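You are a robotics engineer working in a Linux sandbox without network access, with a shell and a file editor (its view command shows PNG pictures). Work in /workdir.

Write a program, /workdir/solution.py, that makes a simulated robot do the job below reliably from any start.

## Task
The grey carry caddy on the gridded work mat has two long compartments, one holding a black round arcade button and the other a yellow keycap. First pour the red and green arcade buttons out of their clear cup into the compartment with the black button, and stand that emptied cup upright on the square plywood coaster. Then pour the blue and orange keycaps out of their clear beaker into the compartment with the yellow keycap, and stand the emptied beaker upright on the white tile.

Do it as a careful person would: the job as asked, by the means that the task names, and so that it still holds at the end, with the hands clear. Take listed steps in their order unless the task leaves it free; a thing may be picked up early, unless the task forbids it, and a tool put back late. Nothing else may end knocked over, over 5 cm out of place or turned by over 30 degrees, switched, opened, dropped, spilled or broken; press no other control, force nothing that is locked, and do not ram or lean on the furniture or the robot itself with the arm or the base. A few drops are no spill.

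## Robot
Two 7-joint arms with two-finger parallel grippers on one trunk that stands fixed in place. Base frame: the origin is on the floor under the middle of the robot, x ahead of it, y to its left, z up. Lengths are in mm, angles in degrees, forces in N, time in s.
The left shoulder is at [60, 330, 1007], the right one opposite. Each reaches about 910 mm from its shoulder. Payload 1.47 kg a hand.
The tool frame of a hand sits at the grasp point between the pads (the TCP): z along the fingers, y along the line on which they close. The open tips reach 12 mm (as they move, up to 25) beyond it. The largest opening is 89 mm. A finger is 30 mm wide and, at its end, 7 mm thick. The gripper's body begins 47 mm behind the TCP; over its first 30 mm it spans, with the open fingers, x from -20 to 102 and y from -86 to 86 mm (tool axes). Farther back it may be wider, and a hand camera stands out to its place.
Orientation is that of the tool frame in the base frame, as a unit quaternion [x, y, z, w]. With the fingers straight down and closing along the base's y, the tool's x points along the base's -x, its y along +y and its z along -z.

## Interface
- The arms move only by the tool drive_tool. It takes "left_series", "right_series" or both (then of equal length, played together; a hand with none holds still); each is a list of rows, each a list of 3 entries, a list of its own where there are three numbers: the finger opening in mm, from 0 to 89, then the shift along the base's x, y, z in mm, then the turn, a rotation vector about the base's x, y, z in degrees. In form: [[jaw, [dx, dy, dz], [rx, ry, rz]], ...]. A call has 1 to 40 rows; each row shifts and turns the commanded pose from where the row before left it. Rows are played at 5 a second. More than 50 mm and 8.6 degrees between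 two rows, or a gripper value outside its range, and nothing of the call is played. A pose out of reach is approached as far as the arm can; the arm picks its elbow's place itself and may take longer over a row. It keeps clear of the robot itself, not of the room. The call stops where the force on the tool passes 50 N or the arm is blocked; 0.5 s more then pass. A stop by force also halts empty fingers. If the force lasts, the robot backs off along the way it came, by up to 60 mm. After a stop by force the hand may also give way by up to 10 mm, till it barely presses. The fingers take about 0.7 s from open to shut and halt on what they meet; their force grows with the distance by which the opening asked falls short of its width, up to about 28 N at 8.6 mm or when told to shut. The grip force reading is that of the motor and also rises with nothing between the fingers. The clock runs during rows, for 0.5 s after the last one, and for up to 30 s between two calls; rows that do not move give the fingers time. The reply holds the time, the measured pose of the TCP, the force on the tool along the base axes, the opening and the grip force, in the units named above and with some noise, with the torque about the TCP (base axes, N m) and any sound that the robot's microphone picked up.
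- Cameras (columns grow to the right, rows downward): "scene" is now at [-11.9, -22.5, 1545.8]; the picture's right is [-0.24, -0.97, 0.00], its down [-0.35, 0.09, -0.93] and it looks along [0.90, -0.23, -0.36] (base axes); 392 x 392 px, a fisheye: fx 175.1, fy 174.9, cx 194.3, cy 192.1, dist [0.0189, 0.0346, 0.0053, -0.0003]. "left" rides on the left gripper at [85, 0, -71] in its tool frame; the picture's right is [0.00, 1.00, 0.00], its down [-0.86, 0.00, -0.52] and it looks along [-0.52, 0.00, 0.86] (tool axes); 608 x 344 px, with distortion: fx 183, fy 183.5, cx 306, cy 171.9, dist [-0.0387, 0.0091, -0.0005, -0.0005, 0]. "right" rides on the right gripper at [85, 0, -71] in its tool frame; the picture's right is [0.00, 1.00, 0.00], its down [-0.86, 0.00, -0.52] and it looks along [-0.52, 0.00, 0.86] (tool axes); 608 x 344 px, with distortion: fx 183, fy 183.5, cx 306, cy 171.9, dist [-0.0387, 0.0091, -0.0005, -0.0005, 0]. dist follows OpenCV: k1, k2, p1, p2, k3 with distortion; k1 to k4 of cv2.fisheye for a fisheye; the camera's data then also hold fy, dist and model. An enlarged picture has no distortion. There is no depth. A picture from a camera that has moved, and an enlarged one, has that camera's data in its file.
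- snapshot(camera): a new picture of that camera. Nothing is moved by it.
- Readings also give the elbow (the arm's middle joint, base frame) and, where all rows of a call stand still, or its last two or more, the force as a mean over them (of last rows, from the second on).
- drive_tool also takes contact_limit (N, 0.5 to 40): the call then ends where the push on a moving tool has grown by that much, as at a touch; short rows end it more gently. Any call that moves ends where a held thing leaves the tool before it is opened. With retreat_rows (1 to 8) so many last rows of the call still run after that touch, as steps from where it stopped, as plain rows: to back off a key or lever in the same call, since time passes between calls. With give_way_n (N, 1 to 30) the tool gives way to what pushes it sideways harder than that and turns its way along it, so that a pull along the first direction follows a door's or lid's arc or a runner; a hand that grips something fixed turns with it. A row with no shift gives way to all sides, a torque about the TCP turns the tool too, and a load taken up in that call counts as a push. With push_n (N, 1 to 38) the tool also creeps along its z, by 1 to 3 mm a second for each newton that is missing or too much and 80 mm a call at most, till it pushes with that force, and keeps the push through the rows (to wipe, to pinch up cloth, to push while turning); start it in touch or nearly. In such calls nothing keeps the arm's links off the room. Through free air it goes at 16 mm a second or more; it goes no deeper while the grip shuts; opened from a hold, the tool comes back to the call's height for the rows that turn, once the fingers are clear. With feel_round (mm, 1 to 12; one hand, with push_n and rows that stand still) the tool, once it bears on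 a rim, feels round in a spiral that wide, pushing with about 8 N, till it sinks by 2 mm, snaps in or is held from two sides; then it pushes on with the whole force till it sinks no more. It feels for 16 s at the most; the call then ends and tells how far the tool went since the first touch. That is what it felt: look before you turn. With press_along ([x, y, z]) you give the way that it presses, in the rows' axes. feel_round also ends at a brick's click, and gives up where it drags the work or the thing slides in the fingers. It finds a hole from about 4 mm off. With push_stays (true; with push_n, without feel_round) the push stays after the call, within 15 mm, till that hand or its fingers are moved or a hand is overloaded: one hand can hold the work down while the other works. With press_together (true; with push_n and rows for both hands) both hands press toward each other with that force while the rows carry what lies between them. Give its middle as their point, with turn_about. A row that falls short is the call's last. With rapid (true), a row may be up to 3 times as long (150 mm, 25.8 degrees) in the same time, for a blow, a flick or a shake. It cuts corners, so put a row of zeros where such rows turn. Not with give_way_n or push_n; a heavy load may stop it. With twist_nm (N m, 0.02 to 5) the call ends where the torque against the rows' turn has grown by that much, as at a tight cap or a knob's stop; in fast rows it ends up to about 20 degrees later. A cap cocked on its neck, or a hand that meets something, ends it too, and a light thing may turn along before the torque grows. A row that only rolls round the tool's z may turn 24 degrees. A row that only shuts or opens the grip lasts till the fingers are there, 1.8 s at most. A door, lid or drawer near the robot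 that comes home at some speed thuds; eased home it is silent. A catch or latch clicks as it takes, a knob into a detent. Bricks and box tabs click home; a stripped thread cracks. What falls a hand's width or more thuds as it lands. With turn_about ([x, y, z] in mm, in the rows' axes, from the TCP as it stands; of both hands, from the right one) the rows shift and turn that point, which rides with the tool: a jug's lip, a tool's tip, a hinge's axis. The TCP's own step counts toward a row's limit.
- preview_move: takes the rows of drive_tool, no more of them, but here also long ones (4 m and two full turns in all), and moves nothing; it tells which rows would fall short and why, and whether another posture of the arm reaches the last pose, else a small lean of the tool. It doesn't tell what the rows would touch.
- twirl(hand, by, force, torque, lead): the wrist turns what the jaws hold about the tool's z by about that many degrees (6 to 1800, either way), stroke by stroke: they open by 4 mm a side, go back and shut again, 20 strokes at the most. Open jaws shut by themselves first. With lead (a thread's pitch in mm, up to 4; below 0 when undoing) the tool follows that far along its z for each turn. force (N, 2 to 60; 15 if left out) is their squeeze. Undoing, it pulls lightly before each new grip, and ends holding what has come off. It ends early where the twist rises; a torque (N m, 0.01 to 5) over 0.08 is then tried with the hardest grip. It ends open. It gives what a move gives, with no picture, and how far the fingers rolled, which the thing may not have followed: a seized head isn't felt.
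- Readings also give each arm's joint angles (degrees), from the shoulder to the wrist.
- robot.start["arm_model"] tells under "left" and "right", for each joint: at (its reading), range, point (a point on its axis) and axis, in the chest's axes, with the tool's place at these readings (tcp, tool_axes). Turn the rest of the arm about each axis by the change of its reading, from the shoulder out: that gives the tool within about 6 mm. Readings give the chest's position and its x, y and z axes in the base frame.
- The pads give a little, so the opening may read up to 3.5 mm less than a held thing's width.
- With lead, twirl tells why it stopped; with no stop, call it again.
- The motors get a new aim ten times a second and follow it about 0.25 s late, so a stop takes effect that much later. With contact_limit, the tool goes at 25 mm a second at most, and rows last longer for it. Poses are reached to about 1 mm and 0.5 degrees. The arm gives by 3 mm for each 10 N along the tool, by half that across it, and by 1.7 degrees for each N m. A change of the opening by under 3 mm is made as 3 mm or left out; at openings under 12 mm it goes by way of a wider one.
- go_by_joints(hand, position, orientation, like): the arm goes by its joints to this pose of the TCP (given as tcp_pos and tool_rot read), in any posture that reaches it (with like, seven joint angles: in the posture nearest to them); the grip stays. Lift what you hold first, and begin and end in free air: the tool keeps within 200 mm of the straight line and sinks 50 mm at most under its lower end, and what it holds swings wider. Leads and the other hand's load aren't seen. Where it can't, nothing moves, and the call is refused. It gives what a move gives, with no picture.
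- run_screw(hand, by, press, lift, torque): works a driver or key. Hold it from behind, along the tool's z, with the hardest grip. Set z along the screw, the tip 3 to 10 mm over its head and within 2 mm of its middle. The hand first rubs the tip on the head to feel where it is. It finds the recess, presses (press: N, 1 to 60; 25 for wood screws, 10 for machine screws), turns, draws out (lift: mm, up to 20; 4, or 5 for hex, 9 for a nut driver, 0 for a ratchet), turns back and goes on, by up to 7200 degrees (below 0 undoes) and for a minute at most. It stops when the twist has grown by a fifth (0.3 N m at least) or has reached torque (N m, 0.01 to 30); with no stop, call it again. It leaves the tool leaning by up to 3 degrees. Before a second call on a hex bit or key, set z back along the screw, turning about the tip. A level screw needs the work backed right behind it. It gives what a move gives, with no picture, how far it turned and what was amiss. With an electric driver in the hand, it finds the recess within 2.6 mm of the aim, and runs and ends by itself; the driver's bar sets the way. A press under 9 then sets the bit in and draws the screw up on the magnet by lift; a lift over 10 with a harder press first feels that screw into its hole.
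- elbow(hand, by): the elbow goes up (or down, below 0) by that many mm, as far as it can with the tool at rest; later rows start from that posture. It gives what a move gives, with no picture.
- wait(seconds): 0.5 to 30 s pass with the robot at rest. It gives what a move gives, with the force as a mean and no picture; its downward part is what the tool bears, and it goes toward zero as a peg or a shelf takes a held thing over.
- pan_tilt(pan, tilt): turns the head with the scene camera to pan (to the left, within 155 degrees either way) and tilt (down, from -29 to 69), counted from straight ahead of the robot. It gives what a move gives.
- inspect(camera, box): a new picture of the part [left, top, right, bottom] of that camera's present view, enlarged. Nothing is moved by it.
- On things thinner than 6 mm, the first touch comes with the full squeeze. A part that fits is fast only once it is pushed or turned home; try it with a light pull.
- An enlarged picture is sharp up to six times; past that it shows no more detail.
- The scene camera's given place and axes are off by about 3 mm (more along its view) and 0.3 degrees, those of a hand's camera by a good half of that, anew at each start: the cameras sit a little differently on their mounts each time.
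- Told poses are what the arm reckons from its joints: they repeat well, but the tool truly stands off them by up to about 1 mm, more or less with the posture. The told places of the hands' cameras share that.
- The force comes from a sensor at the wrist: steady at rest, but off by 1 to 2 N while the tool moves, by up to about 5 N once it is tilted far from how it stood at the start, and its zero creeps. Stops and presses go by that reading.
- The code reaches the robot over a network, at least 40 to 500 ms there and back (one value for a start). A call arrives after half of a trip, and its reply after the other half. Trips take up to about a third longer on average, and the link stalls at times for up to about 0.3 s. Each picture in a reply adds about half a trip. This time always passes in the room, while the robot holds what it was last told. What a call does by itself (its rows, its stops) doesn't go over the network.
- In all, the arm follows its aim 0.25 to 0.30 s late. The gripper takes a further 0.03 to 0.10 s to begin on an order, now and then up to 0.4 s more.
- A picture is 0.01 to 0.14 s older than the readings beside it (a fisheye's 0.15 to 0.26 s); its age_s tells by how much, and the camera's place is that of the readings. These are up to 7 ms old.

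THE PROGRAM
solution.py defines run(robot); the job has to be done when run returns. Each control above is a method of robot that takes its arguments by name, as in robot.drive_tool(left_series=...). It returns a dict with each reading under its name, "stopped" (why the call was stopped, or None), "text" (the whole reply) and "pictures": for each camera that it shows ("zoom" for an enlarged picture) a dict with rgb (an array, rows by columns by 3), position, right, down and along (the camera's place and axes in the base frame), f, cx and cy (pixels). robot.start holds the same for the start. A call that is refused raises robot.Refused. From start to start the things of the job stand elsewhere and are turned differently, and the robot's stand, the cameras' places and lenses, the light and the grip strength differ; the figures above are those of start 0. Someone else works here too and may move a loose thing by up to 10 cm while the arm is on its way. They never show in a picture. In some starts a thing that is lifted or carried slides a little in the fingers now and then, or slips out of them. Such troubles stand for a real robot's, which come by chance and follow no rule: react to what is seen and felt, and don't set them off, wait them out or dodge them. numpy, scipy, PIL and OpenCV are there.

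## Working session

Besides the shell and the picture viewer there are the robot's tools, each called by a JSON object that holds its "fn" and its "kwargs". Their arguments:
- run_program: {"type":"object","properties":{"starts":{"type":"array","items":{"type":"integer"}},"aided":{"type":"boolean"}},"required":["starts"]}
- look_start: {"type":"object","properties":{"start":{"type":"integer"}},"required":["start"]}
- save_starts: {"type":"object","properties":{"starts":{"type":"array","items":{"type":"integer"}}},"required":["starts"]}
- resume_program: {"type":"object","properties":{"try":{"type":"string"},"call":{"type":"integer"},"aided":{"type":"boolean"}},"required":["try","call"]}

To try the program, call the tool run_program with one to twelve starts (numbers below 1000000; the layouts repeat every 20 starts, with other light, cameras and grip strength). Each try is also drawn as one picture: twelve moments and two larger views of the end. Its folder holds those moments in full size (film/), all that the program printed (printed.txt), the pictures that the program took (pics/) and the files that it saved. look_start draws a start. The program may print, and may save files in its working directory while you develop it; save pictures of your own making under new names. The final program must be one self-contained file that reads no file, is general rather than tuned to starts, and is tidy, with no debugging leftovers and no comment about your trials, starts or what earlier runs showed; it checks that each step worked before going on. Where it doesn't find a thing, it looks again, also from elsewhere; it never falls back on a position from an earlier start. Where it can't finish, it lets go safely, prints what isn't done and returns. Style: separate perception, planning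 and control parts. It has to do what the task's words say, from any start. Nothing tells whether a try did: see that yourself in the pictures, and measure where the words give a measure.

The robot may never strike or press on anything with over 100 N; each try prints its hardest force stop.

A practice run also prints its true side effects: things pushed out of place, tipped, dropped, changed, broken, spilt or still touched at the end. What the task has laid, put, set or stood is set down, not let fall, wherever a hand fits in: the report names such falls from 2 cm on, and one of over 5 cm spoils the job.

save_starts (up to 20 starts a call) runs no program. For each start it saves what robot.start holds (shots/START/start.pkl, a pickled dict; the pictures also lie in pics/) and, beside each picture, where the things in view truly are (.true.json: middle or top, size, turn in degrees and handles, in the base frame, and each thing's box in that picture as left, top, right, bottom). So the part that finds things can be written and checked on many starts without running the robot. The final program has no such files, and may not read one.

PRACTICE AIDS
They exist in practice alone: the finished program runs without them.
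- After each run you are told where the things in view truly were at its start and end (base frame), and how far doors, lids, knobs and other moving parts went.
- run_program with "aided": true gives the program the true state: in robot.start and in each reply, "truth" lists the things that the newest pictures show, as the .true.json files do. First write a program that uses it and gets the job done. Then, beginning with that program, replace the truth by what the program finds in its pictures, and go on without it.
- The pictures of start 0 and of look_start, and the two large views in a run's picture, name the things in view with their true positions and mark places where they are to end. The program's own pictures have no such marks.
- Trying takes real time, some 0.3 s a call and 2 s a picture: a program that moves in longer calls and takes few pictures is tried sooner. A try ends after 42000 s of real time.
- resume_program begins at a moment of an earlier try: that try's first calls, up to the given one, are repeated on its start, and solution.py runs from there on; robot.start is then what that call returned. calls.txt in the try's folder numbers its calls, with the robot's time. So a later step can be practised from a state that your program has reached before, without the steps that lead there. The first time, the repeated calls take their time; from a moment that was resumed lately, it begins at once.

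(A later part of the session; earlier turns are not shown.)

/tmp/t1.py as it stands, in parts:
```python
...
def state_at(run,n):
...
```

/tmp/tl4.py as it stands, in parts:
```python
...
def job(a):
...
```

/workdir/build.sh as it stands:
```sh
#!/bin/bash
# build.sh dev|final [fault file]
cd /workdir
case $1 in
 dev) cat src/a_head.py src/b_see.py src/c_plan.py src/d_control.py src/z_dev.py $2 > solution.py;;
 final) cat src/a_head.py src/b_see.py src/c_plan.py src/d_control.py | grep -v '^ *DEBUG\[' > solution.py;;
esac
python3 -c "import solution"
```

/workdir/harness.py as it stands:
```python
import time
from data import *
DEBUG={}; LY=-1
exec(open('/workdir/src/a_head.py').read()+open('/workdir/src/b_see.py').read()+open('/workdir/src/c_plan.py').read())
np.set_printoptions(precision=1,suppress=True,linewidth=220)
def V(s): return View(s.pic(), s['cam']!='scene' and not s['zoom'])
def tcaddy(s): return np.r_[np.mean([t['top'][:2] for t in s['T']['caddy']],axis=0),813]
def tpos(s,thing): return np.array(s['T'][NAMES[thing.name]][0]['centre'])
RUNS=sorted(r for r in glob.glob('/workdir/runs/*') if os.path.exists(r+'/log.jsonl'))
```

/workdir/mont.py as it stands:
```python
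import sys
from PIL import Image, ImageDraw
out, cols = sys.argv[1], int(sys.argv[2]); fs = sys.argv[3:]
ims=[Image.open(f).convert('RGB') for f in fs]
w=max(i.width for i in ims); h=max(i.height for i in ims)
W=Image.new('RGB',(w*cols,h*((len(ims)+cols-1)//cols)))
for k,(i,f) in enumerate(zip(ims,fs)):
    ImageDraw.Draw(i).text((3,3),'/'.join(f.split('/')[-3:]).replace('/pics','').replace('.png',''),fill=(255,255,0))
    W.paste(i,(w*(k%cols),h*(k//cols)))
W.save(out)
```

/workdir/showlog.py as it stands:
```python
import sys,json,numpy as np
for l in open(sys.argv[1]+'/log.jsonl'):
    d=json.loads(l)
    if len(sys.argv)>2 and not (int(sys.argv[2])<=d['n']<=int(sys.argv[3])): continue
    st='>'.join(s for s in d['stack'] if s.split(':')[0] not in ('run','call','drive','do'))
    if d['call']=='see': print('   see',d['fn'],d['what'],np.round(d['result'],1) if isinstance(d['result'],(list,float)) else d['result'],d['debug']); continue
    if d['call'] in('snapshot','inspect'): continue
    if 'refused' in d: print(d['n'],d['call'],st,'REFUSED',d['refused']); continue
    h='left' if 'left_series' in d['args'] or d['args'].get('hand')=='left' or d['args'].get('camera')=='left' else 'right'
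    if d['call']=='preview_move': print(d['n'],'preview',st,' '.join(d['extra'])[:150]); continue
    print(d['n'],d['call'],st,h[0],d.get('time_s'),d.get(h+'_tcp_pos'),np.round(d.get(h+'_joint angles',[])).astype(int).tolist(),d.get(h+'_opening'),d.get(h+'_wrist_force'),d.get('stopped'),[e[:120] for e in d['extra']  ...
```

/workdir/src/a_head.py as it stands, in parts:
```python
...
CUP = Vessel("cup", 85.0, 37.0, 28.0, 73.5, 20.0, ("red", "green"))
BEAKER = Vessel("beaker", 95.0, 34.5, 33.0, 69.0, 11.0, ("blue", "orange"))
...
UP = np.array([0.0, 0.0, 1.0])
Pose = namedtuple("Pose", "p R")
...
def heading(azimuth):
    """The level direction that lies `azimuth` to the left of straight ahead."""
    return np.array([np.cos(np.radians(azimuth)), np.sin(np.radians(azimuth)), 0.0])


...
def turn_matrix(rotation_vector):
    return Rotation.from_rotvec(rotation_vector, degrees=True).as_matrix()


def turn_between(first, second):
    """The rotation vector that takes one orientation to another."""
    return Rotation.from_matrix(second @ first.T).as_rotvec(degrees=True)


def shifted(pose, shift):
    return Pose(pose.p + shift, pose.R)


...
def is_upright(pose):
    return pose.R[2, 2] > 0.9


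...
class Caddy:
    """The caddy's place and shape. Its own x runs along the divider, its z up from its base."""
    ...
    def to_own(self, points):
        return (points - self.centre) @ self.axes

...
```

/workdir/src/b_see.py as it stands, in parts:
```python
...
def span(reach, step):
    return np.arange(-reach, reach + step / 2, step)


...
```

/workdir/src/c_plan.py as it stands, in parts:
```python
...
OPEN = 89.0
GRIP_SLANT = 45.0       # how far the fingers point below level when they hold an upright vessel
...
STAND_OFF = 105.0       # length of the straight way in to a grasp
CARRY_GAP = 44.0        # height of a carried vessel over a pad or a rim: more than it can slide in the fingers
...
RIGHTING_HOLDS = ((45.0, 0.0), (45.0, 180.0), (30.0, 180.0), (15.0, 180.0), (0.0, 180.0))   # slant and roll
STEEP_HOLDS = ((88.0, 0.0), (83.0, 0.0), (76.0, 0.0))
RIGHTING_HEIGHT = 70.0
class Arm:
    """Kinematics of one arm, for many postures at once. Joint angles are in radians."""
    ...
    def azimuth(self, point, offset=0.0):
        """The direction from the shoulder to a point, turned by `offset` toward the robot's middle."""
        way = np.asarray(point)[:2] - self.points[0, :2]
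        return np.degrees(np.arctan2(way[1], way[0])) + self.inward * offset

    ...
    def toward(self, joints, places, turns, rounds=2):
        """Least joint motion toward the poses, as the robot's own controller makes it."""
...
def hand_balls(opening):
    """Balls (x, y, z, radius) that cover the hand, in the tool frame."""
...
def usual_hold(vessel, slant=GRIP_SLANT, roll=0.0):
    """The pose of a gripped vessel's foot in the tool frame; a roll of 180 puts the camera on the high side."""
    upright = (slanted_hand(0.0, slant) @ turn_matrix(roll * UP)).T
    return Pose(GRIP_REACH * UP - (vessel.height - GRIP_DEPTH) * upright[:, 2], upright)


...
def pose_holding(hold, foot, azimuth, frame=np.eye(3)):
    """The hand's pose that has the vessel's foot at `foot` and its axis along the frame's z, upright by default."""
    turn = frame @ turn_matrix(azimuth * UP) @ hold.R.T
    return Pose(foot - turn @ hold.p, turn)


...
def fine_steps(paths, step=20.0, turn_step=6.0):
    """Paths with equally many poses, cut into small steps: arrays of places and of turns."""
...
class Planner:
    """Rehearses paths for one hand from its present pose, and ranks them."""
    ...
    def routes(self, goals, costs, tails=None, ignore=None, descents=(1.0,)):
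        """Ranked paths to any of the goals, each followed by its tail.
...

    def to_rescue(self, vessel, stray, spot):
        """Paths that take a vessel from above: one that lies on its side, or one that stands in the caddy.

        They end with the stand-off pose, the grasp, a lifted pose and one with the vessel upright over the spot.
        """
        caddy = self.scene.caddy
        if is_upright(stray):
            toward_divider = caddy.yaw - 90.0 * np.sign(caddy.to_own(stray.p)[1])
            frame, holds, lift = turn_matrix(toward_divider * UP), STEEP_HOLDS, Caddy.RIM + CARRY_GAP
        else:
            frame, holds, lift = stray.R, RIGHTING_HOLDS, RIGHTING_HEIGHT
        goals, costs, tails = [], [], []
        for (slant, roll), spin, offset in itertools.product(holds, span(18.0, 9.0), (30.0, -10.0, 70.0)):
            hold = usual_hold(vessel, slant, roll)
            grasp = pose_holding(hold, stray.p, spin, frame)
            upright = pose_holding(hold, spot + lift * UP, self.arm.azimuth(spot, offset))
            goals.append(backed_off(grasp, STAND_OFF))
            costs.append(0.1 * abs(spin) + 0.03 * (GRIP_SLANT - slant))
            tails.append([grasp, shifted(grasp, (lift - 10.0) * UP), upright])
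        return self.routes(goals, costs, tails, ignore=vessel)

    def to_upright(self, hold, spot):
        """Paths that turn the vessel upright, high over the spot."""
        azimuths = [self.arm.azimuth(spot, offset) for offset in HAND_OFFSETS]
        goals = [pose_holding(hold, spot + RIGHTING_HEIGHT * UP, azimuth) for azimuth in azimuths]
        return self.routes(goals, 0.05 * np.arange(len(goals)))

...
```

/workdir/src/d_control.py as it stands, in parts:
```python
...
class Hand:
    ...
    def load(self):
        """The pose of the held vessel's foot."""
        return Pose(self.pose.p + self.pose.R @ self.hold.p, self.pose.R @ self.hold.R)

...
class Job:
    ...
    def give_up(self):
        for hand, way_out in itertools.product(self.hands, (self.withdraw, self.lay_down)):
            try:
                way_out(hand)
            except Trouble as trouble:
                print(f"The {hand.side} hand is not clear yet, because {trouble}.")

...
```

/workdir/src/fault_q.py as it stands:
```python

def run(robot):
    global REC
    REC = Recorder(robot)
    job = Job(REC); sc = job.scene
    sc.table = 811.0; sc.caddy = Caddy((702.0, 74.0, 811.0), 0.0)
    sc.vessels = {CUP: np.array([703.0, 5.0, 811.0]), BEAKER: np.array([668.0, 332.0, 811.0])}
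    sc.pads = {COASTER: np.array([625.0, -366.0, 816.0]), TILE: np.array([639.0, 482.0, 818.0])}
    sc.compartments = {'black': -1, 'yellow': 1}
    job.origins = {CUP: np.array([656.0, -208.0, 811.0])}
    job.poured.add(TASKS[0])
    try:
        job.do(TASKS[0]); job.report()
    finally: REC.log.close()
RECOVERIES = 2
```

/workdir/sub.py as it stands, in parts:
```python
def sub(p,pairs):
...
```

```bash
cd /workdir; python3 - <<'E'
from sub import sub
sub('c_plan.py',[
(("    def to_rescue(","    def to_upright("),'''    def to_rescue(self, vessel, stray, spot):
        """Paths that take a vessel from above: one that lies on its side, or one that stands in the caddy.

        They end with the stand-off pose, the grasp, a lifted pose and one with the vessel upright over the spot.
        Above the grasp the hand may lean toward its shoulder, to stay in reach.
        """
        caddy, across = self.scene.caddy, heading(self.arm.azimuth(stray.p) - 90.0)
        if is_upright(stray):
            toward_divider = caddy.yaw - 90.0 * np.sign(caddy.to_own(stray.p)[1])
            frame, holds, lift = turn_matrix(toward_divider * UP), STEEP_HOLDS, Caddy.RIM + CARRY_GAP
        else:
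            frame, holds, lift = stray.R, RIGHTING_HOLDS, RIGHTING_HEIGHT
        goals, costs, tails = [], [], []
        for (slant, roll), spin, lean, offset in itertools.product(holds, span(18.0, 9.0), (0.0, 20.0), (30, -10, 70)):
            hold = usual_hold(vessel, slant, roll)
            grasp = pose_holding(hold, stray.p, spin, frame)
            leaning = Pose(grasp.p, turn_matrix(lean * across) @ grasp.R)
            upright = pose_holding(hold, spot + lift * UP, self.arm.azimuth(spot, offset))
            goals.append(shifted(leaning, -STAND_OFF * grasp.R[:, 2]))
            costs.append(0.1 * abs(spin) + 0.03 * (GRIP_SLANT - slant) + 0.2 * lean)
            tails.append([grasp, shifted(leaning, (lift - 10.0) * UP), upright])
        return self.routes(goals, costs, tails, ignore=vessel)

'''),
])
E
cat > /tmp/t4.py <<'E'
import sys,pickle,time; sys.path.insert(0,'/workdir'); sys.path.insert(0,'/tmp')
from harness import *
from t1 import state_at
def show(run,n,side,ves,stray,origin,lay):
    st,sc,seen=state_at(run,n)
    if sc.caddy is None: sc.table=811.; sc.caddy=Caddy((702,74,811),0)
    arm=Arm(pickle.load(open(f'/workdir/shots/{lay}/start.pkl','rb')),side)
    pose=Pose(np.array(st[side+'_tcp_pos']),Rotation.from_quat(st[side+'_tool_rot']).as_matrix())
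    pl=Planner(arm,sc,pose,st[side+'_joint angles'],hand_balls(OPEN))
    t=time.time(); r=pl.to_rescue(ves,stray,np.array(origin)); print(len(r),round(time.time()-t,1),'s')
    for p in r[:6]:
        P,T=fine_steps([[pose]+p]); J=pl.joints[None]; E=[];M=[]
        for k in range(P.shape[1]):
            J,e,_=arm.toward(J,P[:,k],T[:,k]); E.append(np.degrees(J[0,3])); M.append(e[0])
        print([q.p.round().tolist() for q in p[2:]],'lean',np.linalg.norm(turn_between(p[-3].R,p[-2].R)).round(),'elbow',round(min(E)),'miss',round(max(M)))
show('/workdir/runs/034_start4',13,'right',CUP,Pose(np.array([696.,-4,815]),np.eye(3)),(656,-208,811.),4)
turn=turn_matrix(10*UP)@turn_matrix((0,89,0))
show('/workdir/runs/031_start2',107,'left',BEAKER,Pose(np.array([702.6,78.8,849]),turn),(670,69,812.),2)
E
python3 /tmp/t4.py
```

```text
96 2.0 s
[[647.0, -101.0, 1040.0], [696.0, -8.0, 986.0], [696.0, -4.0, 881.0], [696.0, -4.0, 1033.0], [656.0, -208.0, 1039.0]] lean 20.0 elbow 34 miss 4
[[647.0, -101.0, 1040.0], [696.0, -8.0, 986.0], [696.0, -4.0, 881.0], [696.0, -4.0, 1033.0], [656.0, -208.0, 1039.0]] lean 20.0 elbow 34 miss 4
[[647.0, -108.0, 1039.0], [696.0, -18.0, 985.0], [696.0, -5.0, 881.0], [696.0, -5.0, 1033.0], [656.0, -209.0, 1039.0]] lean 20.0 elbow 46 miss 2
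[[647.0, -108.0, 1039.0], [696.0, -18.0, 985.0], [696.0, -5.0, 881.0], [696.0, -5.0, 1033.0], [655.0, -208.0, 1039.0]] lean 20.0 elbow 46 miss 2
[[646.0, -101.0, 1040.0], [695.0, -8.0, 986.0], [696.0, -4.0, 881.0], [696.0, -4.0, 1033.0], [656.0, -208.0, 1039.0]] lean 20.0 elbow 36 miss 3
[[646.0, -101.0, 1040.0], [695.0, -8.0, 986.0], [696.0, -4.0, 881.0], [696.0, -4.0, 1033.0], [656.0, -208.0, 1039.0]] lean 20.0 elbow 36 miss 3
504 3.6 s
[[698.0, 188.0, 1017.0], [764.0, 124.0, 956.0], [771.0, 93.0, 856.0], [771.0, 93.0, 916.0], [670.0, 75.0, 952.0]] lean 20.0 elbow 40 miss 12
[[700.0, 176.0, 1020.0], [767.0, 108.0, 960.0], [771.0, 92.0, 856.0], [771.0, 92.0, 916.0], [670.0, 75.0, 952.0]] lean 20.0 elbow 35 miss 11
[[700.0, 176.0, 1020.0], [767.0, 108.0, 960.0], [771.0, 92.0, 856.0], [771.0, 92.0, 916.0], [666.0, 74.0, 952.0]] lean 20.0 elbow 35 miss 13
[[698.0, 188.0, 1017.0], [764.0, 124.0, 956.0], [771.0, 93.0, 856.0], [771.0, 93.0, 916.0], [666.0, 74.0, 952.0]] lean 20.0 elbow 40 miss 24
[[698.0, 188.0, 1017.0], [764.0, 124.0, 956.0], [771.0, 93.0, 856.0], [771.0, 93.0, 916.0], [664.0, 70.0, 952.0]] lean 20.0 elbow 40 miss 12
[[700.0, 176.0, 1020.0], [767.0, 108.0, 960.0], [771.0, 92.0, 856.0], [771.0, 92.0, 916.0], [664.0, 70.0, 952.0]] lean 20.0 elbow 35 miss 11
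```

```bash
cd /workdir; python3 - <<'E'
s=open('src/fault_q.py').read()
s=s.replace("    finally: REC","    except Trouble as t: print('gave up', t); job.give_up()\n    finally: REC")
open('src/fault_q.py','w').write(s)
E
./build.sh dev src/fault_q.py
```

```text
(no output)
```

{"fn": "resume_program", "kwargs": {"try": "033_start4", "call": 41, "aided": true}}

```text
start 4: the program ran to its end; ended at 212 s after 45 calls; force stops 0; side effects: none; picture: runs/035_start4/film.png
truly, at the start (base frame, mm): empty measuring cup middle [655.0, -208.0, 856.0], turned -90.0 degrees; caddy top [700.0, 13.0, 817.0], turned 0.0 degrees; arcade button middle [655.0, -195.0, 827.0], turned -90.0 degrees; arcade button middle [655.0, -221.0, 827.0], turned -90.0 degrees; plywood coaster middle [625.0, -366.0, 815.0], turned -109.0 degrees; lab beaker middle [668.0, 332.0, 860.0], turned 0.0 degrees; caddy top [700.0, 130.0, 817.0], turned 0.0 degrees; transfer tile middle [639.0, 482.0, 816.0], turned 151.0 degrees
truly, at the end (base frame, mm): empty measuring cup middle [629.0, -365.0, 861.0], turned -137.0 degrees; caddy top [700.0, 13.0, 817.0], turned 0.0 degrees; arcade button middle [562.0, -1.0, 827.0], turned -31.0 degrees; arcade button middle [571.0, 38.0, 827.0], turned 170.0 degrees; plywood coaster middle [625.0, -366.0, 815.0], turned -109.0 degrees; lab beaker middle [668.0, 332.0, 860.0], turned 0.0 degrees; caddy top [700.0, 130.0, 817.0], turned 0.0 degrees; transfer tile middle [639.0, 482.0, 816.0], turned 151.0 degrees
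truly, parts that move: wide cabinet first drawer slides from 0 (shut) to 317 (open) mm: 0 at the start, 0 to 0 on the way, 0 at the end
Not done: pouring the beaker into the compartment with the yellow piece.
Not done: standing the beaker on the tile.
```

```bash
cd /workdir; python3 showlog.py runs/035_start4 | sed -E 's/:[0-9]+//g; s/advance>pick_up>retrieve>//' | cut -c1-200 | sed -n 9,50p
```

```text
   see find_in_compartment ['cup', -1] [696.  -4. 815.] {'score': [1.0, 0.4], 'each': [0.57, 0.24]}
13 drive_tool rescue>centre_wrist>follow>move r 141.9 [499.6, -380.2, 1201.9] [1, -10, -9, 91, 4, 90, 1] 88.8 [0.1, 0.1, 0.0] None []
14 preview rescue>reachable every row is in reach
15 drive_tool rescue>follow>move r 147.9 [696.8, -7.1, 985.5] [25, 34, 2, 75, 1, 51, 116] 88.8 [0.1, 0.1, 0.1] None []
16 drive_tool rescue>feel_way>follow>move r 152.8 [694.9, -4.4, 881.5] [26, 61, 1, 38, 1, 80, 117] 88.8 [0.3, -0.1, -0.1] None []
17 drive_tool rescue>grip>set_jaw r 154.5 [694.7, -4.7, 880.4] [26, 61, 1, 39, 1, 79, 117] 74.1 [0.1, -0.1, 0.0] None []
18 drive_tool rescue>follow>move r 158.4 [696.3, -4.6, 1032.8] [24, 33, 4, 67, -1, 59, 117] 74.1 [0.2, -0.1, -0.3] None []
19 preview rescue>withdraw>reachable every row is in reach
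20 drive_tool rescue>withdraw>follow>move r 163.6 [656.5, -207.8, 920.8] [18, 28, -8, 87, 6, 63, 146] 74.1 [0.4, 0.1, -0.4] None []
21 drive_tool rescue>withdraw>set_down>move r 169.2 [656.7, -208.2, 876.6] [18, 30, -8, 91, 6, 57, 146] 74.1 [0.3, -0.1, 0.5] stopped in row 25 (right hand): the force on the tool changed by as much a
22 drive_tool rescue>withdraw>set_down>let_go>set_jaw r 170.7 [656.7, -208.2, 876.6] [18, 30, -8, 91, 6, 57, 146] 88.8 [0.2, 0.0, 0.2] None []
23 drive_tool rescue>withdraw>set_down>let_go>move r 172.8 [654.0, -211.0, 981.6] [18, 25, -9, 82, 6, 72, 147] 88.8 [0.2, 0.0, -0.1] None []
24 drive_tool rescue>withdraw>park>move r 174.7 [654.0, -211.1, 1141.8] [14, 38, -9, 34, 7, 106, 148] 88.8 [0.5, 0.2, -0.1] None []
25 go_by_joints rescue>withdraw>park>go_by_joints r 176.7 [499.4, -379.5, 1201.9] [-12, -9, 2, 91, 6, 90, 145] 88.8 [0.3, 0.0, 0.7] None []
26 preview advance>pick_up><genexpr>>approach>reachable every row is in reach
27 drive_tool advance>pick_up><genexpr>>approach>follow>move r 180.3 [607.3, -269.3, 949.1] [-3, 4, 0, 125, 64, 40, 78] 88.8 [0.0, 0.3, 0.0] None []
   see find_standing ['cup'] [ 660. -200.  811.] {'score': [1.0, 0.5], 'each': [0.5]}
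29 drive_tool advance>pick_up><genexpr>>approach>feel_way>follow>move r 183.6 [632.8, -234.0, 915.0] [0, 12, 3, 121, 69, 35, 75] 88.8 [0.2, -0.2, 0.1] None []
   see find_standing ['cup'] [ 658. -202.  811.] {'score': [1.0, 0.45], 'each': [0.45]}
31 drive_tool advance>pick_up><genexpr>>approach>feel_way>follow>move r 186.8 [656.1, -205.3, 874.7] [1, 21, 5, 116, 74, 30, 71] 88.8 [0.1, -0.1, 0.3] None []
   see find_standing ['cup'] [ 657. -204.  811.] {'score': [1.0, 0.39], 'each': [0.39]}
33 drive_tool advance>pick_up>grip>set_jaw r 188.9 [655.9, -205.5, 874.9] [1, 21, 5, 116, 74, 30, 71] 74.8 [0.2, -0.3, 1.2] None []
34 drive_tool advance>pick_up>follow>move r 190.6 [655.1, -205.1, 914.4] [2, 16, 4, 116, 68, 32, 78] 74.8 [0.2, -0.2, -0.3] None []
   see find_hold ['cup'] [41.4  2.  45.4] {'score': 0.47, 'change': [-1.0, 2.0, -3.0, 0.0]}
36 preview advance>stand><genexpr>>hover_over>reachable every row is in reach
37 drive_tool advance>stand><genexpr>>hover_over>follow>move r 196.1 [623.2, -369.9, 921.9] [-4, 7, -3, 128, 78, 23, 79] 74.8 [-0.1, 0.1, -0.4] None []
   see find_hold ['cup'] [41.4  0.  45.4] {'score': 0.43, 'change': [-1.0, 0.0, -3.0, 0.0]}
   see find_pad ['coaster'] [ 630. -362.  816.] {'score': [0.65]}
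39 drive_tool advance>stand><genexpr>>hover_over>follow>move r 198.8 [628.2, -363.1, 921.1] [-4, 8, -2, 127, 78, 23, 79] 74.8 [-0.3, 0.0, 0.2] None []
40 drive_tool advance>stand>set_down>move r 204.1 [628.5, -363.2, 879.6] [-4, 13, -1, 126, 88, 22, 68] 74.8 [-0.1, -0.2, 0.7] stopped in row 24 (right hand): the force on the tool changed by as much a
41 drive_tool advance>stand>set_down>let_go>set_jaw r 205.6 [628.5, -363.2, 879.6] [-4, 13, -1, 126, 88, 22, 68] 88.3 [0.0, 0.1, 0.4] None []
42 drive_tool advance>stand>set_down>let_go>move r 207.9 [561.4, -396.5, 953.5] [-8, -7, -5, 138, 69, 28, 84] 88.3 [0.1, 0.1, 0.2] None []
   see find_pad ['coaster'] [ 630. -362.  816.] {'score': [0.48]}
   see find_standing ['cup'] [ 634. -361.  816.] {'score': [1.0, 0.41], 'each': [0.41]}
44 drive_tool advance>park>move r 210.6 [561.4, -396.8, 1142.5] [-14, -18, -3, 122, 40, 48, 117] 88.3 [0.3, 0.2, 0.1] None []
45 go_by_joints advance>park>go_by_joints r 212.3 [499.4, -379.8, 1202.3] [-16, -9, 6, 90, 7, 91, 145] 88.3 [0.3, 0.1, 0.5] None []
```

```bash
cd /workdir; ./build.sh final; awk 'length>120{print FILENAME": "FNR": "length}' solution.py; grep -c DEBUG solution.py; wc -l solution.py; python3 - <<'E'
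import ast,re
src=open('/workdir/solution.py').read(); t=ast.parse(src)
names=[n.name for n in ast.walk(t) if isinstance(n,(ast.FunctionDef,ast.ClassDef))]
names+=[x.id for n in t.body if isinstance(n,ast.Assign) for tg in n.targets for x in ast.walk(tg) if isinstance(x,ast.Name)]
print('unused:',[n for n in names if len(re.findall(r'\b'+n+r'\b',src))<2])
E
python3 -m pyflakes solution.py 2>&1 | head; cp solution.py solution_final_v5.py.txt; rm -rf src_v5; cp -r src src_v5
```

```text
0
1416 solution.py
unused: ['run']
python3.13: No module named pyflakes
```

{"fn": "run_program", "kwargs": {"starts": [103,104,105,106,107,108,109,110,111,112,113,114]}}

```text
start 103: the program ran to its end; ended at 268 s after 102 calls; force stops 0; side effects: none; picture: runs/036_start103/film.png
truly, at the start (base frame, mm): empty measuring cup middle [653.0, -230.0, 856.0], turned -90.0 degrees; caddy top [698.0, -9.0, 817.0], turned 0.0 degrees; arcade button middle [653.0, -217.0, 827.0], turned -90.0 degrees; arcade button middle [653.0, -243.0, 827.0], turned -90.0 degrees; plywood coaster middle [531.0, -299.0, 815.0], turned -72.0 degrees; lab beaker middle [666.0, 310.0, 860.0], turned 0.0 degrees; caddy top [698.0, 108.0, 817.0], turned 0.0 degrees; transfer tile middle [588.0, 446.0, 816.0], turned 132.0 degrees
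truly, at the end (base frame, mm): empty measuring cup middle [533.0, -298.0, 861.0], turned -94.0 degrees; caddy top [698.0, -9.0, 817.0], turned 0.0 degrees; plywood coaster middle [531.0, -299.0, 815.0], turned -72.0 degrees; lab beaker middle [588.0, 445.0, 867.0], turned 24.0 degrees; caddy top [698.0, 108.0, 817.0], turned 0.0 degrees; keycap middle [546.0, 92.0, 826.0], turned -100.0 degrees; keycap middle [703.0, 80.0, 822.0], turned 84.0 degrees; transfer tile middle [588.0, 446.0, 816.0], turned 132.0 degrees
truly, parts that move: wide cabinet first drawer slides from 0 (shut) to 317 (open) mm: 0 at the start, 0 to 0 on the way, 0 at the end; middle cabinet first drawer slides from 0 (shut) to 383 (open) mm: 0 at the start, 0 to 0 on the way, 0 at the end; middle cabinet second drawer slides from 0 (shut) to 383 (open) mm: -0 at the start, -0 to -0 on the way, -0 at the end

start 104: the program ran to its end; ended at 245 s after 102 calls; force stops 0; side effects: none; picture: runs/036_start104/film.png
truly, at the start (base frame, mm): empty measuring cup middle [655.0, -208.0, 856.0], turned -90.0 degrees; caddy top [700.0, 13.0, 817.0], turned 0.0 degrees; arcade button middle [655.0, -195.0, 827.0], turned -90.0 degrees; arcade button middle [655.0, -221.0, 827.0], turned -90.0 degrees; plywood coaster middle [625.0, -366.0, 815.0], turned -109.0 degrees; lab beaker middle [668.0, 332.0, 860.0], turned 0.0 degrees; caddy top [700.0, 130.0, 817.0], turned 0.0 degrees; transfer tile middle [639.0, 482.0, 816.0], turned 151.0 degrees
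truly, at the end (base frame, mm): empty measuring cup middle [626.0, -366.0, 861.0], turned -125.0 degrees; caddy top [700.0, 13.0, 817.0], turned 0.0 degrees; arcade button middle [569.0, 8.0, 827.0], turned 60.0 degrees; plywood coaster middle [625.0, -366.0, 815.0], turned -109.0 degrees; lab beaker middle [639.0, 479.0, 867.0], turned 30.0 degrees; caddy top [700.0, 130.0, 817.0], turned 0.0 degrees; keycap middle [594.0, 146.0, 822.0], turned 117.0 degrees; keycap middle [568.0, 147.0, 826.0], turned 37.0 degrees; transfer tile middle [639.0, 482.0, 816.0], turned 151.0 degrees
truly, parts that move: wide cabinet first drawer slides from 0 (shut) to 317 (open) mm: 0 at the start, 0 to 0 on the way, 0 at the end; middle cabinet first drawer slides from 0 (shut) to 383 (open) mm: 0 at the start, 0 to 0 on the way, 0 at the end; middle cabinet second drawer slides from 0 (shut) to 383 (open) mm: -0 at the start, -0 to -0 on the way, -0 at the end

start 105: the program ran to its end; ended at 232 s after 99 calls; force stops 0; side effects: none; picture: runs/036_start105/film.png
truly, at the start (base frame, mm): empty measuring cup middle [575.0, -280.0, 856.0], turned -90.0 degrees; caddy top [620.0, -59.0, 817.0], turned 0.0 degrees; arcade button middle [575.0, -267.0, 827.0], turned -90.0 degrees; arcade button middle [575.0, -293.0, 827.0], turned -90.0 degrees; plywood coaster middle [450.0, -276.0, 815.0], turned -75.0 degrees; lab beaker middle [588.0, 260.0, 860.0], turned 0.0 degrees; caddy top [620.0, 58.0, 817.0], turned 0.0 degrees; transfer tile middle [518.0, 381.0, 816.0], turned -120.0 degrees
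truly, at the end (base frame, mm): empty measuring cup middle [447.0, -277.0, 861.0], turned -85.0 degrees; caddy top [620.0, -59.0, 817.0], turned 0.0 degrees; arcade button middle [603.0, -21.0, 827.0], turned 23.0 degrees; arcade button middle [699.0, -94.0, 827.0], turned 177.0 degrees; plywood coaster middle [450.0, -276.0, 815.0], turned -75.0 degrees; lab beaker middle [514.0, 381.0, 867.0], turned 21.0 degrees; caddy top [620.0, 58.0, 817.0], turned 0.0 degrees; keycap middle [483.0, 26.0, 822.0], turned -88.0 degrees; keycap middle [522.0, 80.0, 822.0], turned 52.0 degrees; transfer tile middle [518.0, 381.0, 816.0], turned -120.0 degrees
truly, parts that move: wide cabinet first drawer slides from 0 (shut) to 317 (open) mm: 0 at the start, 0 to 0 on the way, 0 at the end; middle cabinet first drawer slides from 0 (shut) to 383 (open) mm: 0 at the start, 0 to 0 on the way, 0 at the end; middle cabinet second drawer slides from 0 (shut) to 383 (open) mm: -0 at the start, -0 to -0 on the way, -0 at the end

start 106: the program ran to its end; ended at 325 s after 223 calls; force stops 0; side effects: none; picture: runs/036_start106/film.png
truly, at the start (base frame, mm): empty measuring cup middle [575.0, -280.0, 856.0], turned -90.0 degrees; caddy top [620.0, -59.0, 817.0], turned 0.0 degrees; arcade button middle [575.0, -267.0, 827.0], turned -90.0 degrees; arcade button middle [575.0, -293.0, 827.0], turned -90.0 degrees; plywood coaster middle [444.0, -316.0, 815.0], turned -170.0 degrees; lab beaker middle [588.0, 260.0, 860.0], turned 0.0 degrees; caddy top [620.0, 58.0, 817.0], turned 0.0 degrees; transfer tile middle [448.0, 249.0, 816.0], turned -168.0 degrees
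truly, at the end (base frame, mm): empty measuring cup middle [575.0, -280.0, 856.0], turned -90.0 degrees; caddy top [620.0, -59.0, 817.0], turned 0.0 degrees; arcade button middle [575.0, -267.0, 827.0], turned -90.0 degrees; arcade button middle [575.0, -293.0, 827.0], turned -90.0 degrees; plywood coaster middle [444.0, -316.0, 815.0], turned -170.0 degrees; lab beaker middle [588.0, 260.0, 860.0], turned 0.0 degrees; caddy top [620.0, 58.0, 817.0], turned 0.0 degrees; transfer tile middle [448.0, 249.0, 816.0], turned -168.0 degrees
truly, parts that move: wide cabinet first drawer slides from 0 (shut) to 317 (open) mm: 0 at the start, 0 to 0 on the way, 0 at the end
Trying again, because the cup is not where it was.
Trying again, because the cup is not where it was.
Trying again, because the cup is not where it was.
Trying again, because the cup is not where it was.
Trying again, because the cup is not where it was.
Trying again, because the cup is not where it was.
Trying again, because the cup is not where it was.
Trying again, because the cup is not where it was.
Trying again, because the cup is not where it was.
Trying again, because the cup is not where it was.
Trying again, because the cup is not where it was.
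Trying again, because the cup is not where it was.
Giving up, because the cup is not where it was.
Not done: pouring the cup into the compartment with the black piece.
Not done: standing the cup on the coaster.
Not done: pouring the beaker into the compartment with the yellow piece.
Not done: standing the beaker on the tile.

start 107: the program ran to its end; ended at 256 s after 99 calls; force stops 0; side effects: none; picture: runs/036_start107/film.png
truly, at the start (base frame, mm): empty measuring cup middle [655.0, -404.0, 856.0], turned -90.0 degrees; caddy top [700.0, -183.0, 817.0], turned 0.0 degrees; arcade button middle [655.0, -391.0, 827.0], turned -90.0 degrees; arcade button middle [655.0, -417.0, 827.0], turned -90.0 degrees; plywood coaster middle [681.0, -511.0, 815.0], turned 0.0 degrees; lab beaker middle [668.0, 136.0, 860.0], turned 0.0 degrees; caddy top [700.0, -66.0, 817.0], turned 0.0 degrees; transfer tile middle [539.0, 174.0, 816.0], turned 79.0 degrees
truly, at the end (base frame, mm): empty measuring cup middle [682.0, -510.0, 861.0], turned -110.0 degrees; caddy top [700.0, -183.0, 817.0], turned 0.0 degrees; arcade button middle [633.0, -162.0, 827.0], turned 15.0 degrees; arcade button middle [574.0, -211.0, 827.0], turned 49.0 degrees; plywood coaster middle [681.0, -511.0, 815.0], turned 0.0 degrees; lab beaker middle [538.0, 174.0, 867.0], turned 8.0 degrees; caddy top [700.0, -66.0, 817.0], turned 0.0 degrees; keycap middle [577.0, -80.0, 822.0], turned -171.0 degrees; keycap middle [633.0, -97.0, 826.0], turned -116.0 degrees; transfer tile middle [539.0, 174.0, 816.0], turned 79.0 degrees
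truly, parts that move: wide cabinet first drawer slides from 0 (shut) to 317 (open) mm: 0 at the start, 0 to 0 on the way, 0 at the end; end cabinet first drawer slides from 0 (shut) to 383 (open) mm: 0 at the start, 0 to 0 on the way, 0 at the end; middle cabinet first drawer slides from 0 (shut) to 383 (open) mm: 0 at the start, 0 to 0 on the way, 0 at the end

start 108: the program ran to its end; ended at 309 s after 138 calls; force stops 0; side effects: none; picture: runs/036_start108/film.png
truly, at the start (base frame, mm): empty measuring cup middle [655.0, -225.0, 856.0], turned -90.0 degrees; caddy top [700.0, -4.0, 817.0], turned 0.0 degrees; arcade button middle [655.0, -212.0, 827.0], turned -90.0 degrees; arcade button middle [655.0, -238.0, 827.0], turned -90.0 degrees; plywood coaster middle [550.0, -178.0, 815.0], turned -91.0 degrees; lab beaker middle [668.0, 315.0, 860.0], turned 0.0 degrees; caddy top [700.0, 113.0, 817.0], turned 0.0 degrees; transfer tile middle [550.0, 462.0, 816.0], turned -55.0 degrees
truly, at the end (base frame, mm): empty measuring cup middle [552.0, -176.0, 861.0], turned -84.0 degrees; caddy top [700.0, -4.0, 817.0], turned 0.0 degrees; arcade button middle [589.0, -25.0, 827.0], turned -24.0 degrees; arcade button middle [559.0, -28.0, 827.0], turned -97.0 degrees; plywood coaster middle [550.0, -178.0, 815.0], turned -90.0 degrees; lab beaker middle [548.0, 461.0, 867.0], turned 30.0 degrees; caddy top [700.0, 113.0, 817.0], turned 0.0 degrees; keycap middle [564.0, 136.0, 826.0], turned 53.0 degrees; keycap middle [565.0, 78.0, 826.0], turned 159.0 degrees; transfer tile middle [550.0, 462.0, 816.0], turned -55.0 degrees
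truly, parts that move: wide cabinet first drawer slides from 0 (shut) to 317 (open) mm: 0 at the start, 0 to 0 on the way, 0 at the end; middle cabinet first drawer slides from 0 (shut) to 383 (open) mm: 0 at the start, 0 to 0 on the way, 0 at the end; middle cabinet second drawer slides from 0 (shut) to 383 (open) mm: -0 at the start, -0 to -0 on the way, -0 at the end
Trying again, because the beaker has slid too far in the fingers.

start 109: the program ran to its end; ended at 282 s after 138 calls; force stops 0; side effects: none; picture: runs/036_start109/film.png
truly, at the start (base frame, mm): empty measuring cup middle [705.0, -276.0, 856.0], turned -90.0 degrees; caddy top [750.0, -55.0, 817.0], turned 0.0 degrees; arcade button middle [705.0, -263.0, 827.0], turned -90.0 degrees; arcade button middle [705.0, -289.0, 827.0], turned -90.0 degrees; plywood coaster middle [576.0, -388.0, 815.0], turned 160.0 degrees; lab beaker middle [718.0, 264.0, 860.0], turned 0.0 degrees; caddy top [750.0, 62.0, 817.0], turned 0.0 degrees; transfer tile middle [570.0, 273.0, 816.0], turned 1.0 degrees
truly, at the end (base frame, mm): empty measuring cup middle [578.0, -385.0, 861.0], turned -112.0 degrees; caddy top [750.0, -55.0, 817.0], turned 0.0 degrees; arcade button middle [695.0, -63.0, 827.0], turned -138.0 degrees; arcade button middle [733.0, -13.0, 827.0], turned -168.0 degrees; plywood coaster middle [576.0, -388.0, 815.0], turned 160.0 degrees; lab beaker middle [569.0, 274.0, 867.0], turned -13.0 degrees; caddy top [750.0, 62.0, 817.0], turned 0.0 degrees; keycap middle [612.0, 68.0, 822.0], turned -112.0 degrees; keycap middle [644.0, 76.0, 826.0], turned -127.0 degrees; transfer tile middle [570.0, 273.0, 816.0], turned 1.0 degrees
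truly, parts that move: wide cabinet first drawer slides from 0 (shut) to 317 (open) mm: 0 at the start, 0 to 0 on the way, 0 at the end; middle cabinet first drawer slides from 0 (shut) to 383 (open) mm: 0 at the start, 0 to 0 on the way, 0 at the end; middle cabinet second drawer slides from 0 (shut) to 383 (open) mm: -0 at the start, -0 to -0 on the way, -0 at the end
Trying again, because the beaker has slid too far in the fingers.

start 110: the program ran to its end; ended at 218 s after 99 calls; force stops 0; side effects: none; picture: runs/036_start110/film.png
truly, at the start (base frame, mm): empty measuring cup middle [655.0, -347.0, 856.0], turned -90.0 degrees; caddy top [700.0, -126.0, 817.0], turned 0.0 degrees; arcade button middle [655.0, -334.0, 827.0], turned -90.0 degrees; arcade button middle [655.0, -360.0, 827.0], turned -90.0 degrees; plywood coaster middle [521.0, -449.0, 815.0], turned 30.0 degrees; lab beaker middle [668.0, 193.0, 860.0], turned 0.0 degrees; caddy top [700.0, -9.0, 817.0], turned 0.0 degrees; transfer tile middle [569.0, 356.0, 816.0], turned 5.0 degrees
truly, at the end (base frame, mm): empty measuring cup middle [524.0, -448.0, 861.0], turned -113.0 degrees; caddy top [700.0, -126.0, 817.0], turned 0.0 degrees; arcade button middle [595.0, -96.0, 827.0], turned -71.0 degrees; arcade button middle [562.0, -94.0, 827.0], turned -63.0 degrees; plywood coaster middle [521.0, -449.0, 815.0], turned 30.0 degrees; lab beaker middle [572.0, 354.0, 867.0], turned 24.0 degrees; caddy top [700.0, -9.0, 817.0], turned 0.0 degrees; keycap middle [593.0, -27.0, 822.0], turned -49.0 degrees; keycap middle [609.0, -7.0, 826.0], turned -129.0 degrees; transfer tile middle [569.0, 356.0, 816.0], turned 5.0 degrees
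truly, parts that move: wide cabinet first drawer slides from 0 (shut) to 317 (open) mm: 0 at the start, 0 to 0 on the way, 0 at the end; middle cabinet first drawer slides from 0 (shut) to 383 (open) mm: 0 at the start, 0 to 0 on the way, 0 at the end; middle cabinet second drawer slides from 0 (shut) to 383 (open) mm: -0 at the start, -0 to -0 on the way, -0 at the end

start 111: the program ran to its end; ended at 253 s after 99 calls; force stops 0; side effects: none; picture: runs/036_start111/film.png
truly, at the start (base frame, mm): empty measuring cup middle [705.0, -459.0, 856.0], turned -90.0 degrees; caddy top [750.0, -238.0, 817.0], turned 0.0 degrees; arcade button middle [705.0, -446.0, 827.0], turned -90.0 degrees; arcade button middle [705.0, -472.0, 827.0], turned -90.0 degrees; plywood coaster middle [595.0, -553.0, 815.0], turned -116.0 degrees; lab beaker middle [718.0, 81.0, 860.0], turned 0.0 degrees; caddy top [750.0, -121.0, 817.0], turned 0.0 degrees; transfer tile middle [698.0, 243.0, 816.0], turned 67.0 degrees
truly, at the end (base frame, mm): empty measuring cup middle [598.0, -554.0, 861.0], turned -91.0 degrees; caddy top [750.0, -238.0, 817.0], turned 0.0 degrees; arcade button middle [612.0, -240.0, 827.0], turned 86.0 degrees; arcade button middle [649.0, -276.0, 827.0], turned 140.0 degrees; plywood coaster middle [595.0, -553.0, 815.0], turned -116.0 degrees; lab beaker middle [696.0, 244.0, 867.0], turned 11.0 degrees; caddy top [750.0, -121.0, 817.0], turned 0.0 degrees; keycap middle [611.0, -115.0, 822.0], turned -22.0 degrees; keycap middle [636.0, -118.0, 822.0], turned -156.0 degrees; transfer tile middle [698.0, 243.0, 816.0], turned 67.0 degrees
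truly, parts that move: end cabinet first drawer slides from 0 (shut) to 383 (open) mm: 0 at the start, 0 to 0 on the way, 0 at the end; wide cabinet first drawer slides from 0 (shut) to 317 (open) mm: 0 at the start, 0 to 0 on the way, 0 at the end; middle cabinet first drawer slides from 0 (shut) to 383 (open) mm: 0 at the start, 0 to 0 on the way, 0 at the end; middle cabinet second drawer slides from 0 (shut) to 383 (open) mm: -0 at the start, -0 to -0 on the way, -0 at the end

start 112: the program ran to its end; ended at 234 s after 99 calls; force stops 0; side effects: none; picture: runs/036_start112/film.png
truly, at the start (base frame, mm): empty measuring cup middle [655.0, -330.0, 856.0], turned -90.0 degrees; caddy top [700.0, -109.0, 817.0], turned 0.0 degrees; arcade button middle [655.0, -317.0, 827.0], turned -90.0 degrees; arcade button middle [655.0, -343.0, 827.0], turned -90.0 degrees; plywood coaster middle [693.0, -452.0, 815.0], turned -33.0 degrees; lab beaker middle [668.0, 210.0, 860.0], turned 0.0 degrees; caddy top [700.0, 8.0, 817.0], turned 0.0 degrees; transfer tile middle [684.0, 343.0, 816.0], turned -34.0 degrees
truly, at the end (base frame, mm): empty measuring cup middle [693.0, -453.0, 861.0], turned -111.0 degrees; caddy top [700.0, -109.0, 817.0], turned 0.0 degrees; arcade button middle [567.0, -92.0, 827.0], turned 128.0 degrees; arcade button middle [620.0, -102.0, 827.0], turned -138.0 degrees; plywood coaster middle [693.0, -452.0, 815.0], turned -33.0 degrees; lab beaker middle [683.0, 342.0, 867.0], turned 20.0 degrees; caddy top [700.0, 8.0, 817.0], turned 0.0 degrees; keycap middle [592.0, 34.0, 822.0], turned 86.0 degrees; keycap middle [600.0, 3.0, 822.0], turned -180.0 degrees; transfer tile middle [684.0, 343.0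, 816.0], turned -34.0 degrees
truly, parts that move: wide cabinet first drawer slides from 0 (shut) to 317 (open) mm: 0 at the start, 0 to 0 on the way, 0 at the end; end cabinet first drawer slides from 0 (shut) to 383 (open) mm: 0 at the start, 0 to 0 on the way, 0 at the end; middle cabinet first drawer slides from 0 (shut) to 383 (open) mm: 0 at the start, 0 to 0 on the way, 0 at the end; middle cabinet second drawer slides from 0 (shut) to 383 (open) mm: -0 at the start, -0 to -0 on the way, -0 at the end

start 113: the program ran to its end; ended at 230 s after 99 calls; force stops 0; side effects: none; picture: runs/036_start113/film.png
truly, at the start (base frame, mm): empty measuring cup middle [697.0, -280.0, 856.0], turned -90.0 degrees; caddy top [742.0, -59.0, 817.0], turned 0.0 degrees; arcade button middle [697.0, -267.0, 827.0], turned -90.0 degrees; arcade button middle [697.0, -293.0, 827.0], turned -90.0 degrees; plywood coaster middle [563.0, -426.0, 815.0], turned 16.0 degrees; lab beaker middle [710.0, 260.0, 860.0], turned 0.0 degrees; caddy top [742.0, 58.0, 817.0], turned 0.0 degrees; transfer tile middle [725.0, 455.0, 816.0], turned 38.0 degrees
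truly, at the end (base frame, mm): empty measuring cup middle [564.0, -425.0, 861.0], turned -114.0 degrees; caddy top [742.0, -59.0, 817.0], turned 0.0 degrees; arcade button middle [628.0, -68.0, 827.0], turned -176.0 degrees; plywood coaster middle [563.0, -426.0, 815.0], turned 16.0 degrees; lab beaker middle [727.0, 453.0, 867.0], turned 18.0 degrees; caddy top [742.0, 58.0, 817.0], turned 0.0 degrees; keycap middle [614.0, 18.0, 822.0], turned 81.0 degrees; keycap middle [630.0, 78.0, 822.0], turned 15.0 degrees; transfer tile middle [725.0, 455.0, 816.0], turned 38.0 degrees
truly, parts that move: wide cabinet first drawer slides from 0 (shut) to 317 (open) mm: 0 at the start, 0 to 0 on the way, 0 at the end; middle cabinet first drawer slides from 0 (shut) to 383 (open) mm: 0 at the start, 0 to 0 on the way, 0 at the end; middle cabinet second drawer slides from 0 (shut) to 383 (open) mm: -0 at the start, -0 to -0 on the way, -0 at the end

start 114: the program ran to its end; ended at 227 s after 99 calls; force stops 0; side effects: none; picture: runs/036_start114/film.png
truly, at the start (base frame, mm): empty measuring cup middle [655.0, -463.0, 856.0], turned -90.0 degrees; caddy top [700.0, -242.0, 817.0], turned 0.0 degrees; arcade button middle [655.0, -450.0, 827.0], turned -90.0 degrees; arcade button middle [655.0, -476.0, 827.0], turned -90.0 degrees; plywood coaster middle [528.0, -465.0, 815.0], turned 158.0 degrees; lab beaker middle [668.0, 77.0, 860.0], turned 0.0 degrees; caddy top [700.0, -125.0, 817.0], turned 0.0 degrees; transfer tile middle [565.0, 153.0, 816.0], turned 91.0 degrees
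truly, at the end (base frame, mm): empty measuring cup middle [530.0, -464.0, 861.0], turned -74.0 degrees; caddy top [700.0, -242.0, 817.0], turned 0.0 degrees; arcade button middle [572.0, -268.0, 827.0], turned -177.0 degrees; arcade button middle [621.0, -212.0, 827.0], turned -135.0 degrees; plywood coaster middle [528.0, -465.0, 815.0], turned 158.0 degrees; lab beaker middle [560.0, 153.0, 867.0], turned -8.0 degrees; caddy top [700.0, -125.0, 817.0], turned 0.0 degrees; keycap middle [586.0, -160.0, 822.0], turned -132.0 degrees; keycap middle [555.0, -96.0, 822.0], turned 140.0 degrees; transfer tile middle [565.0, 153.0, 816.0], turned 91.0 degrees; carry caddy middle [700.0, -183.0, 918.0], turned 0.0 degrees
truly, parts that move: end cabinet first drawer slides from 0 (shut) to 383 (open) mm: 0 at the start, 0 to 0 on the way, 0 at the end; wide cabinet first drawer slides from 0 (shut) to 317 (open) mm: 0 at the start, 0 to 0 on the way, 0 at the end; middle cabinet first drawer slides from 0 (shut) to 383 (open) mm: 0 at the start, 0 to 0 on the way, 0 at the end
```

```bash
cd /workdir; sed -n 1,45p runs/036_start106/calls.txt | tr '\n' ';'; ls runs/036_start106/pics | grep png | head -30 | tr '\n' ' '; cd runs/036_start106/pics; python3 /workdir/mont.py /workdir/view/a.png 2 $(ls *.png | grep -v "^000" | sed -n '3,10p' | sed "s#^#$PWD/#")
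```

```text
1 6.8 s go_by_joints;2 6.9 s snapshot;3 9.0 s drive_tool;4 9.1 s snapshot;5 15.9 s go_by_joints;6 16.0 s snapshot;7 17.9 s drive_tool;8 17.9 s snapshot;9 24.8 s pan_tilt;10 24.9 s inspect;11 38.9 s preview_move;12 41.9 s drive_tool;13 42.0 s snapshot;14 45.1 s drive_tool;15 45.2 s snapshot;16 46.6 s drive_tool;17 48.8 s drive_tool;18 50.6 s drive_tool;19 52.2 s go_by_joints;20 53.3 s pan_tilt;21 53.4 s inspect;22 53.5 s snapshot;23 53.7 s snapshot;24 60.5 s pan_tilt;25 60.6 s inspect;26 60.7 s snapshot;27 60.9 s snapshot;28 61.9 s preview_move;29 65.0 s drive_tool;30 65.0 s snapshot;31 68.2 s drive_tool;32 68.2 s snapshot;33 69.7 s drive_tool;34 71.7 s drive_tool;35 73.5 s drive_tool;36 75.2 s go_by_joints;37 76.2 s pan_tilt;38 76.3 s inspect;39 76.5 s snapshot;40 76.6 s snapshot;41 83.4 s pan_tilt;42 83.5 s inspect;43 83.6 s snapshot;44 83.8 s snapshot;45 84.9 s preview_move;000_left.png 000_right.png 000_scene.png 003_left.png 005_left.png 008_right.png 010_right.png 013_zoom.png 017_right.png 020_right.png 027_zoom.png 028_left.png 029_right.png 032_zoom.png 033_left.png 034_right.png 037_right.png 040_right.png 047_zoom.png 048_left.png 049_right.png 052_zoom.png 053_left.png 054_right.png 057_right.png 060_right.png 067_zoom.png 068_left.png 069_right.png 072_zoom.png 
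```

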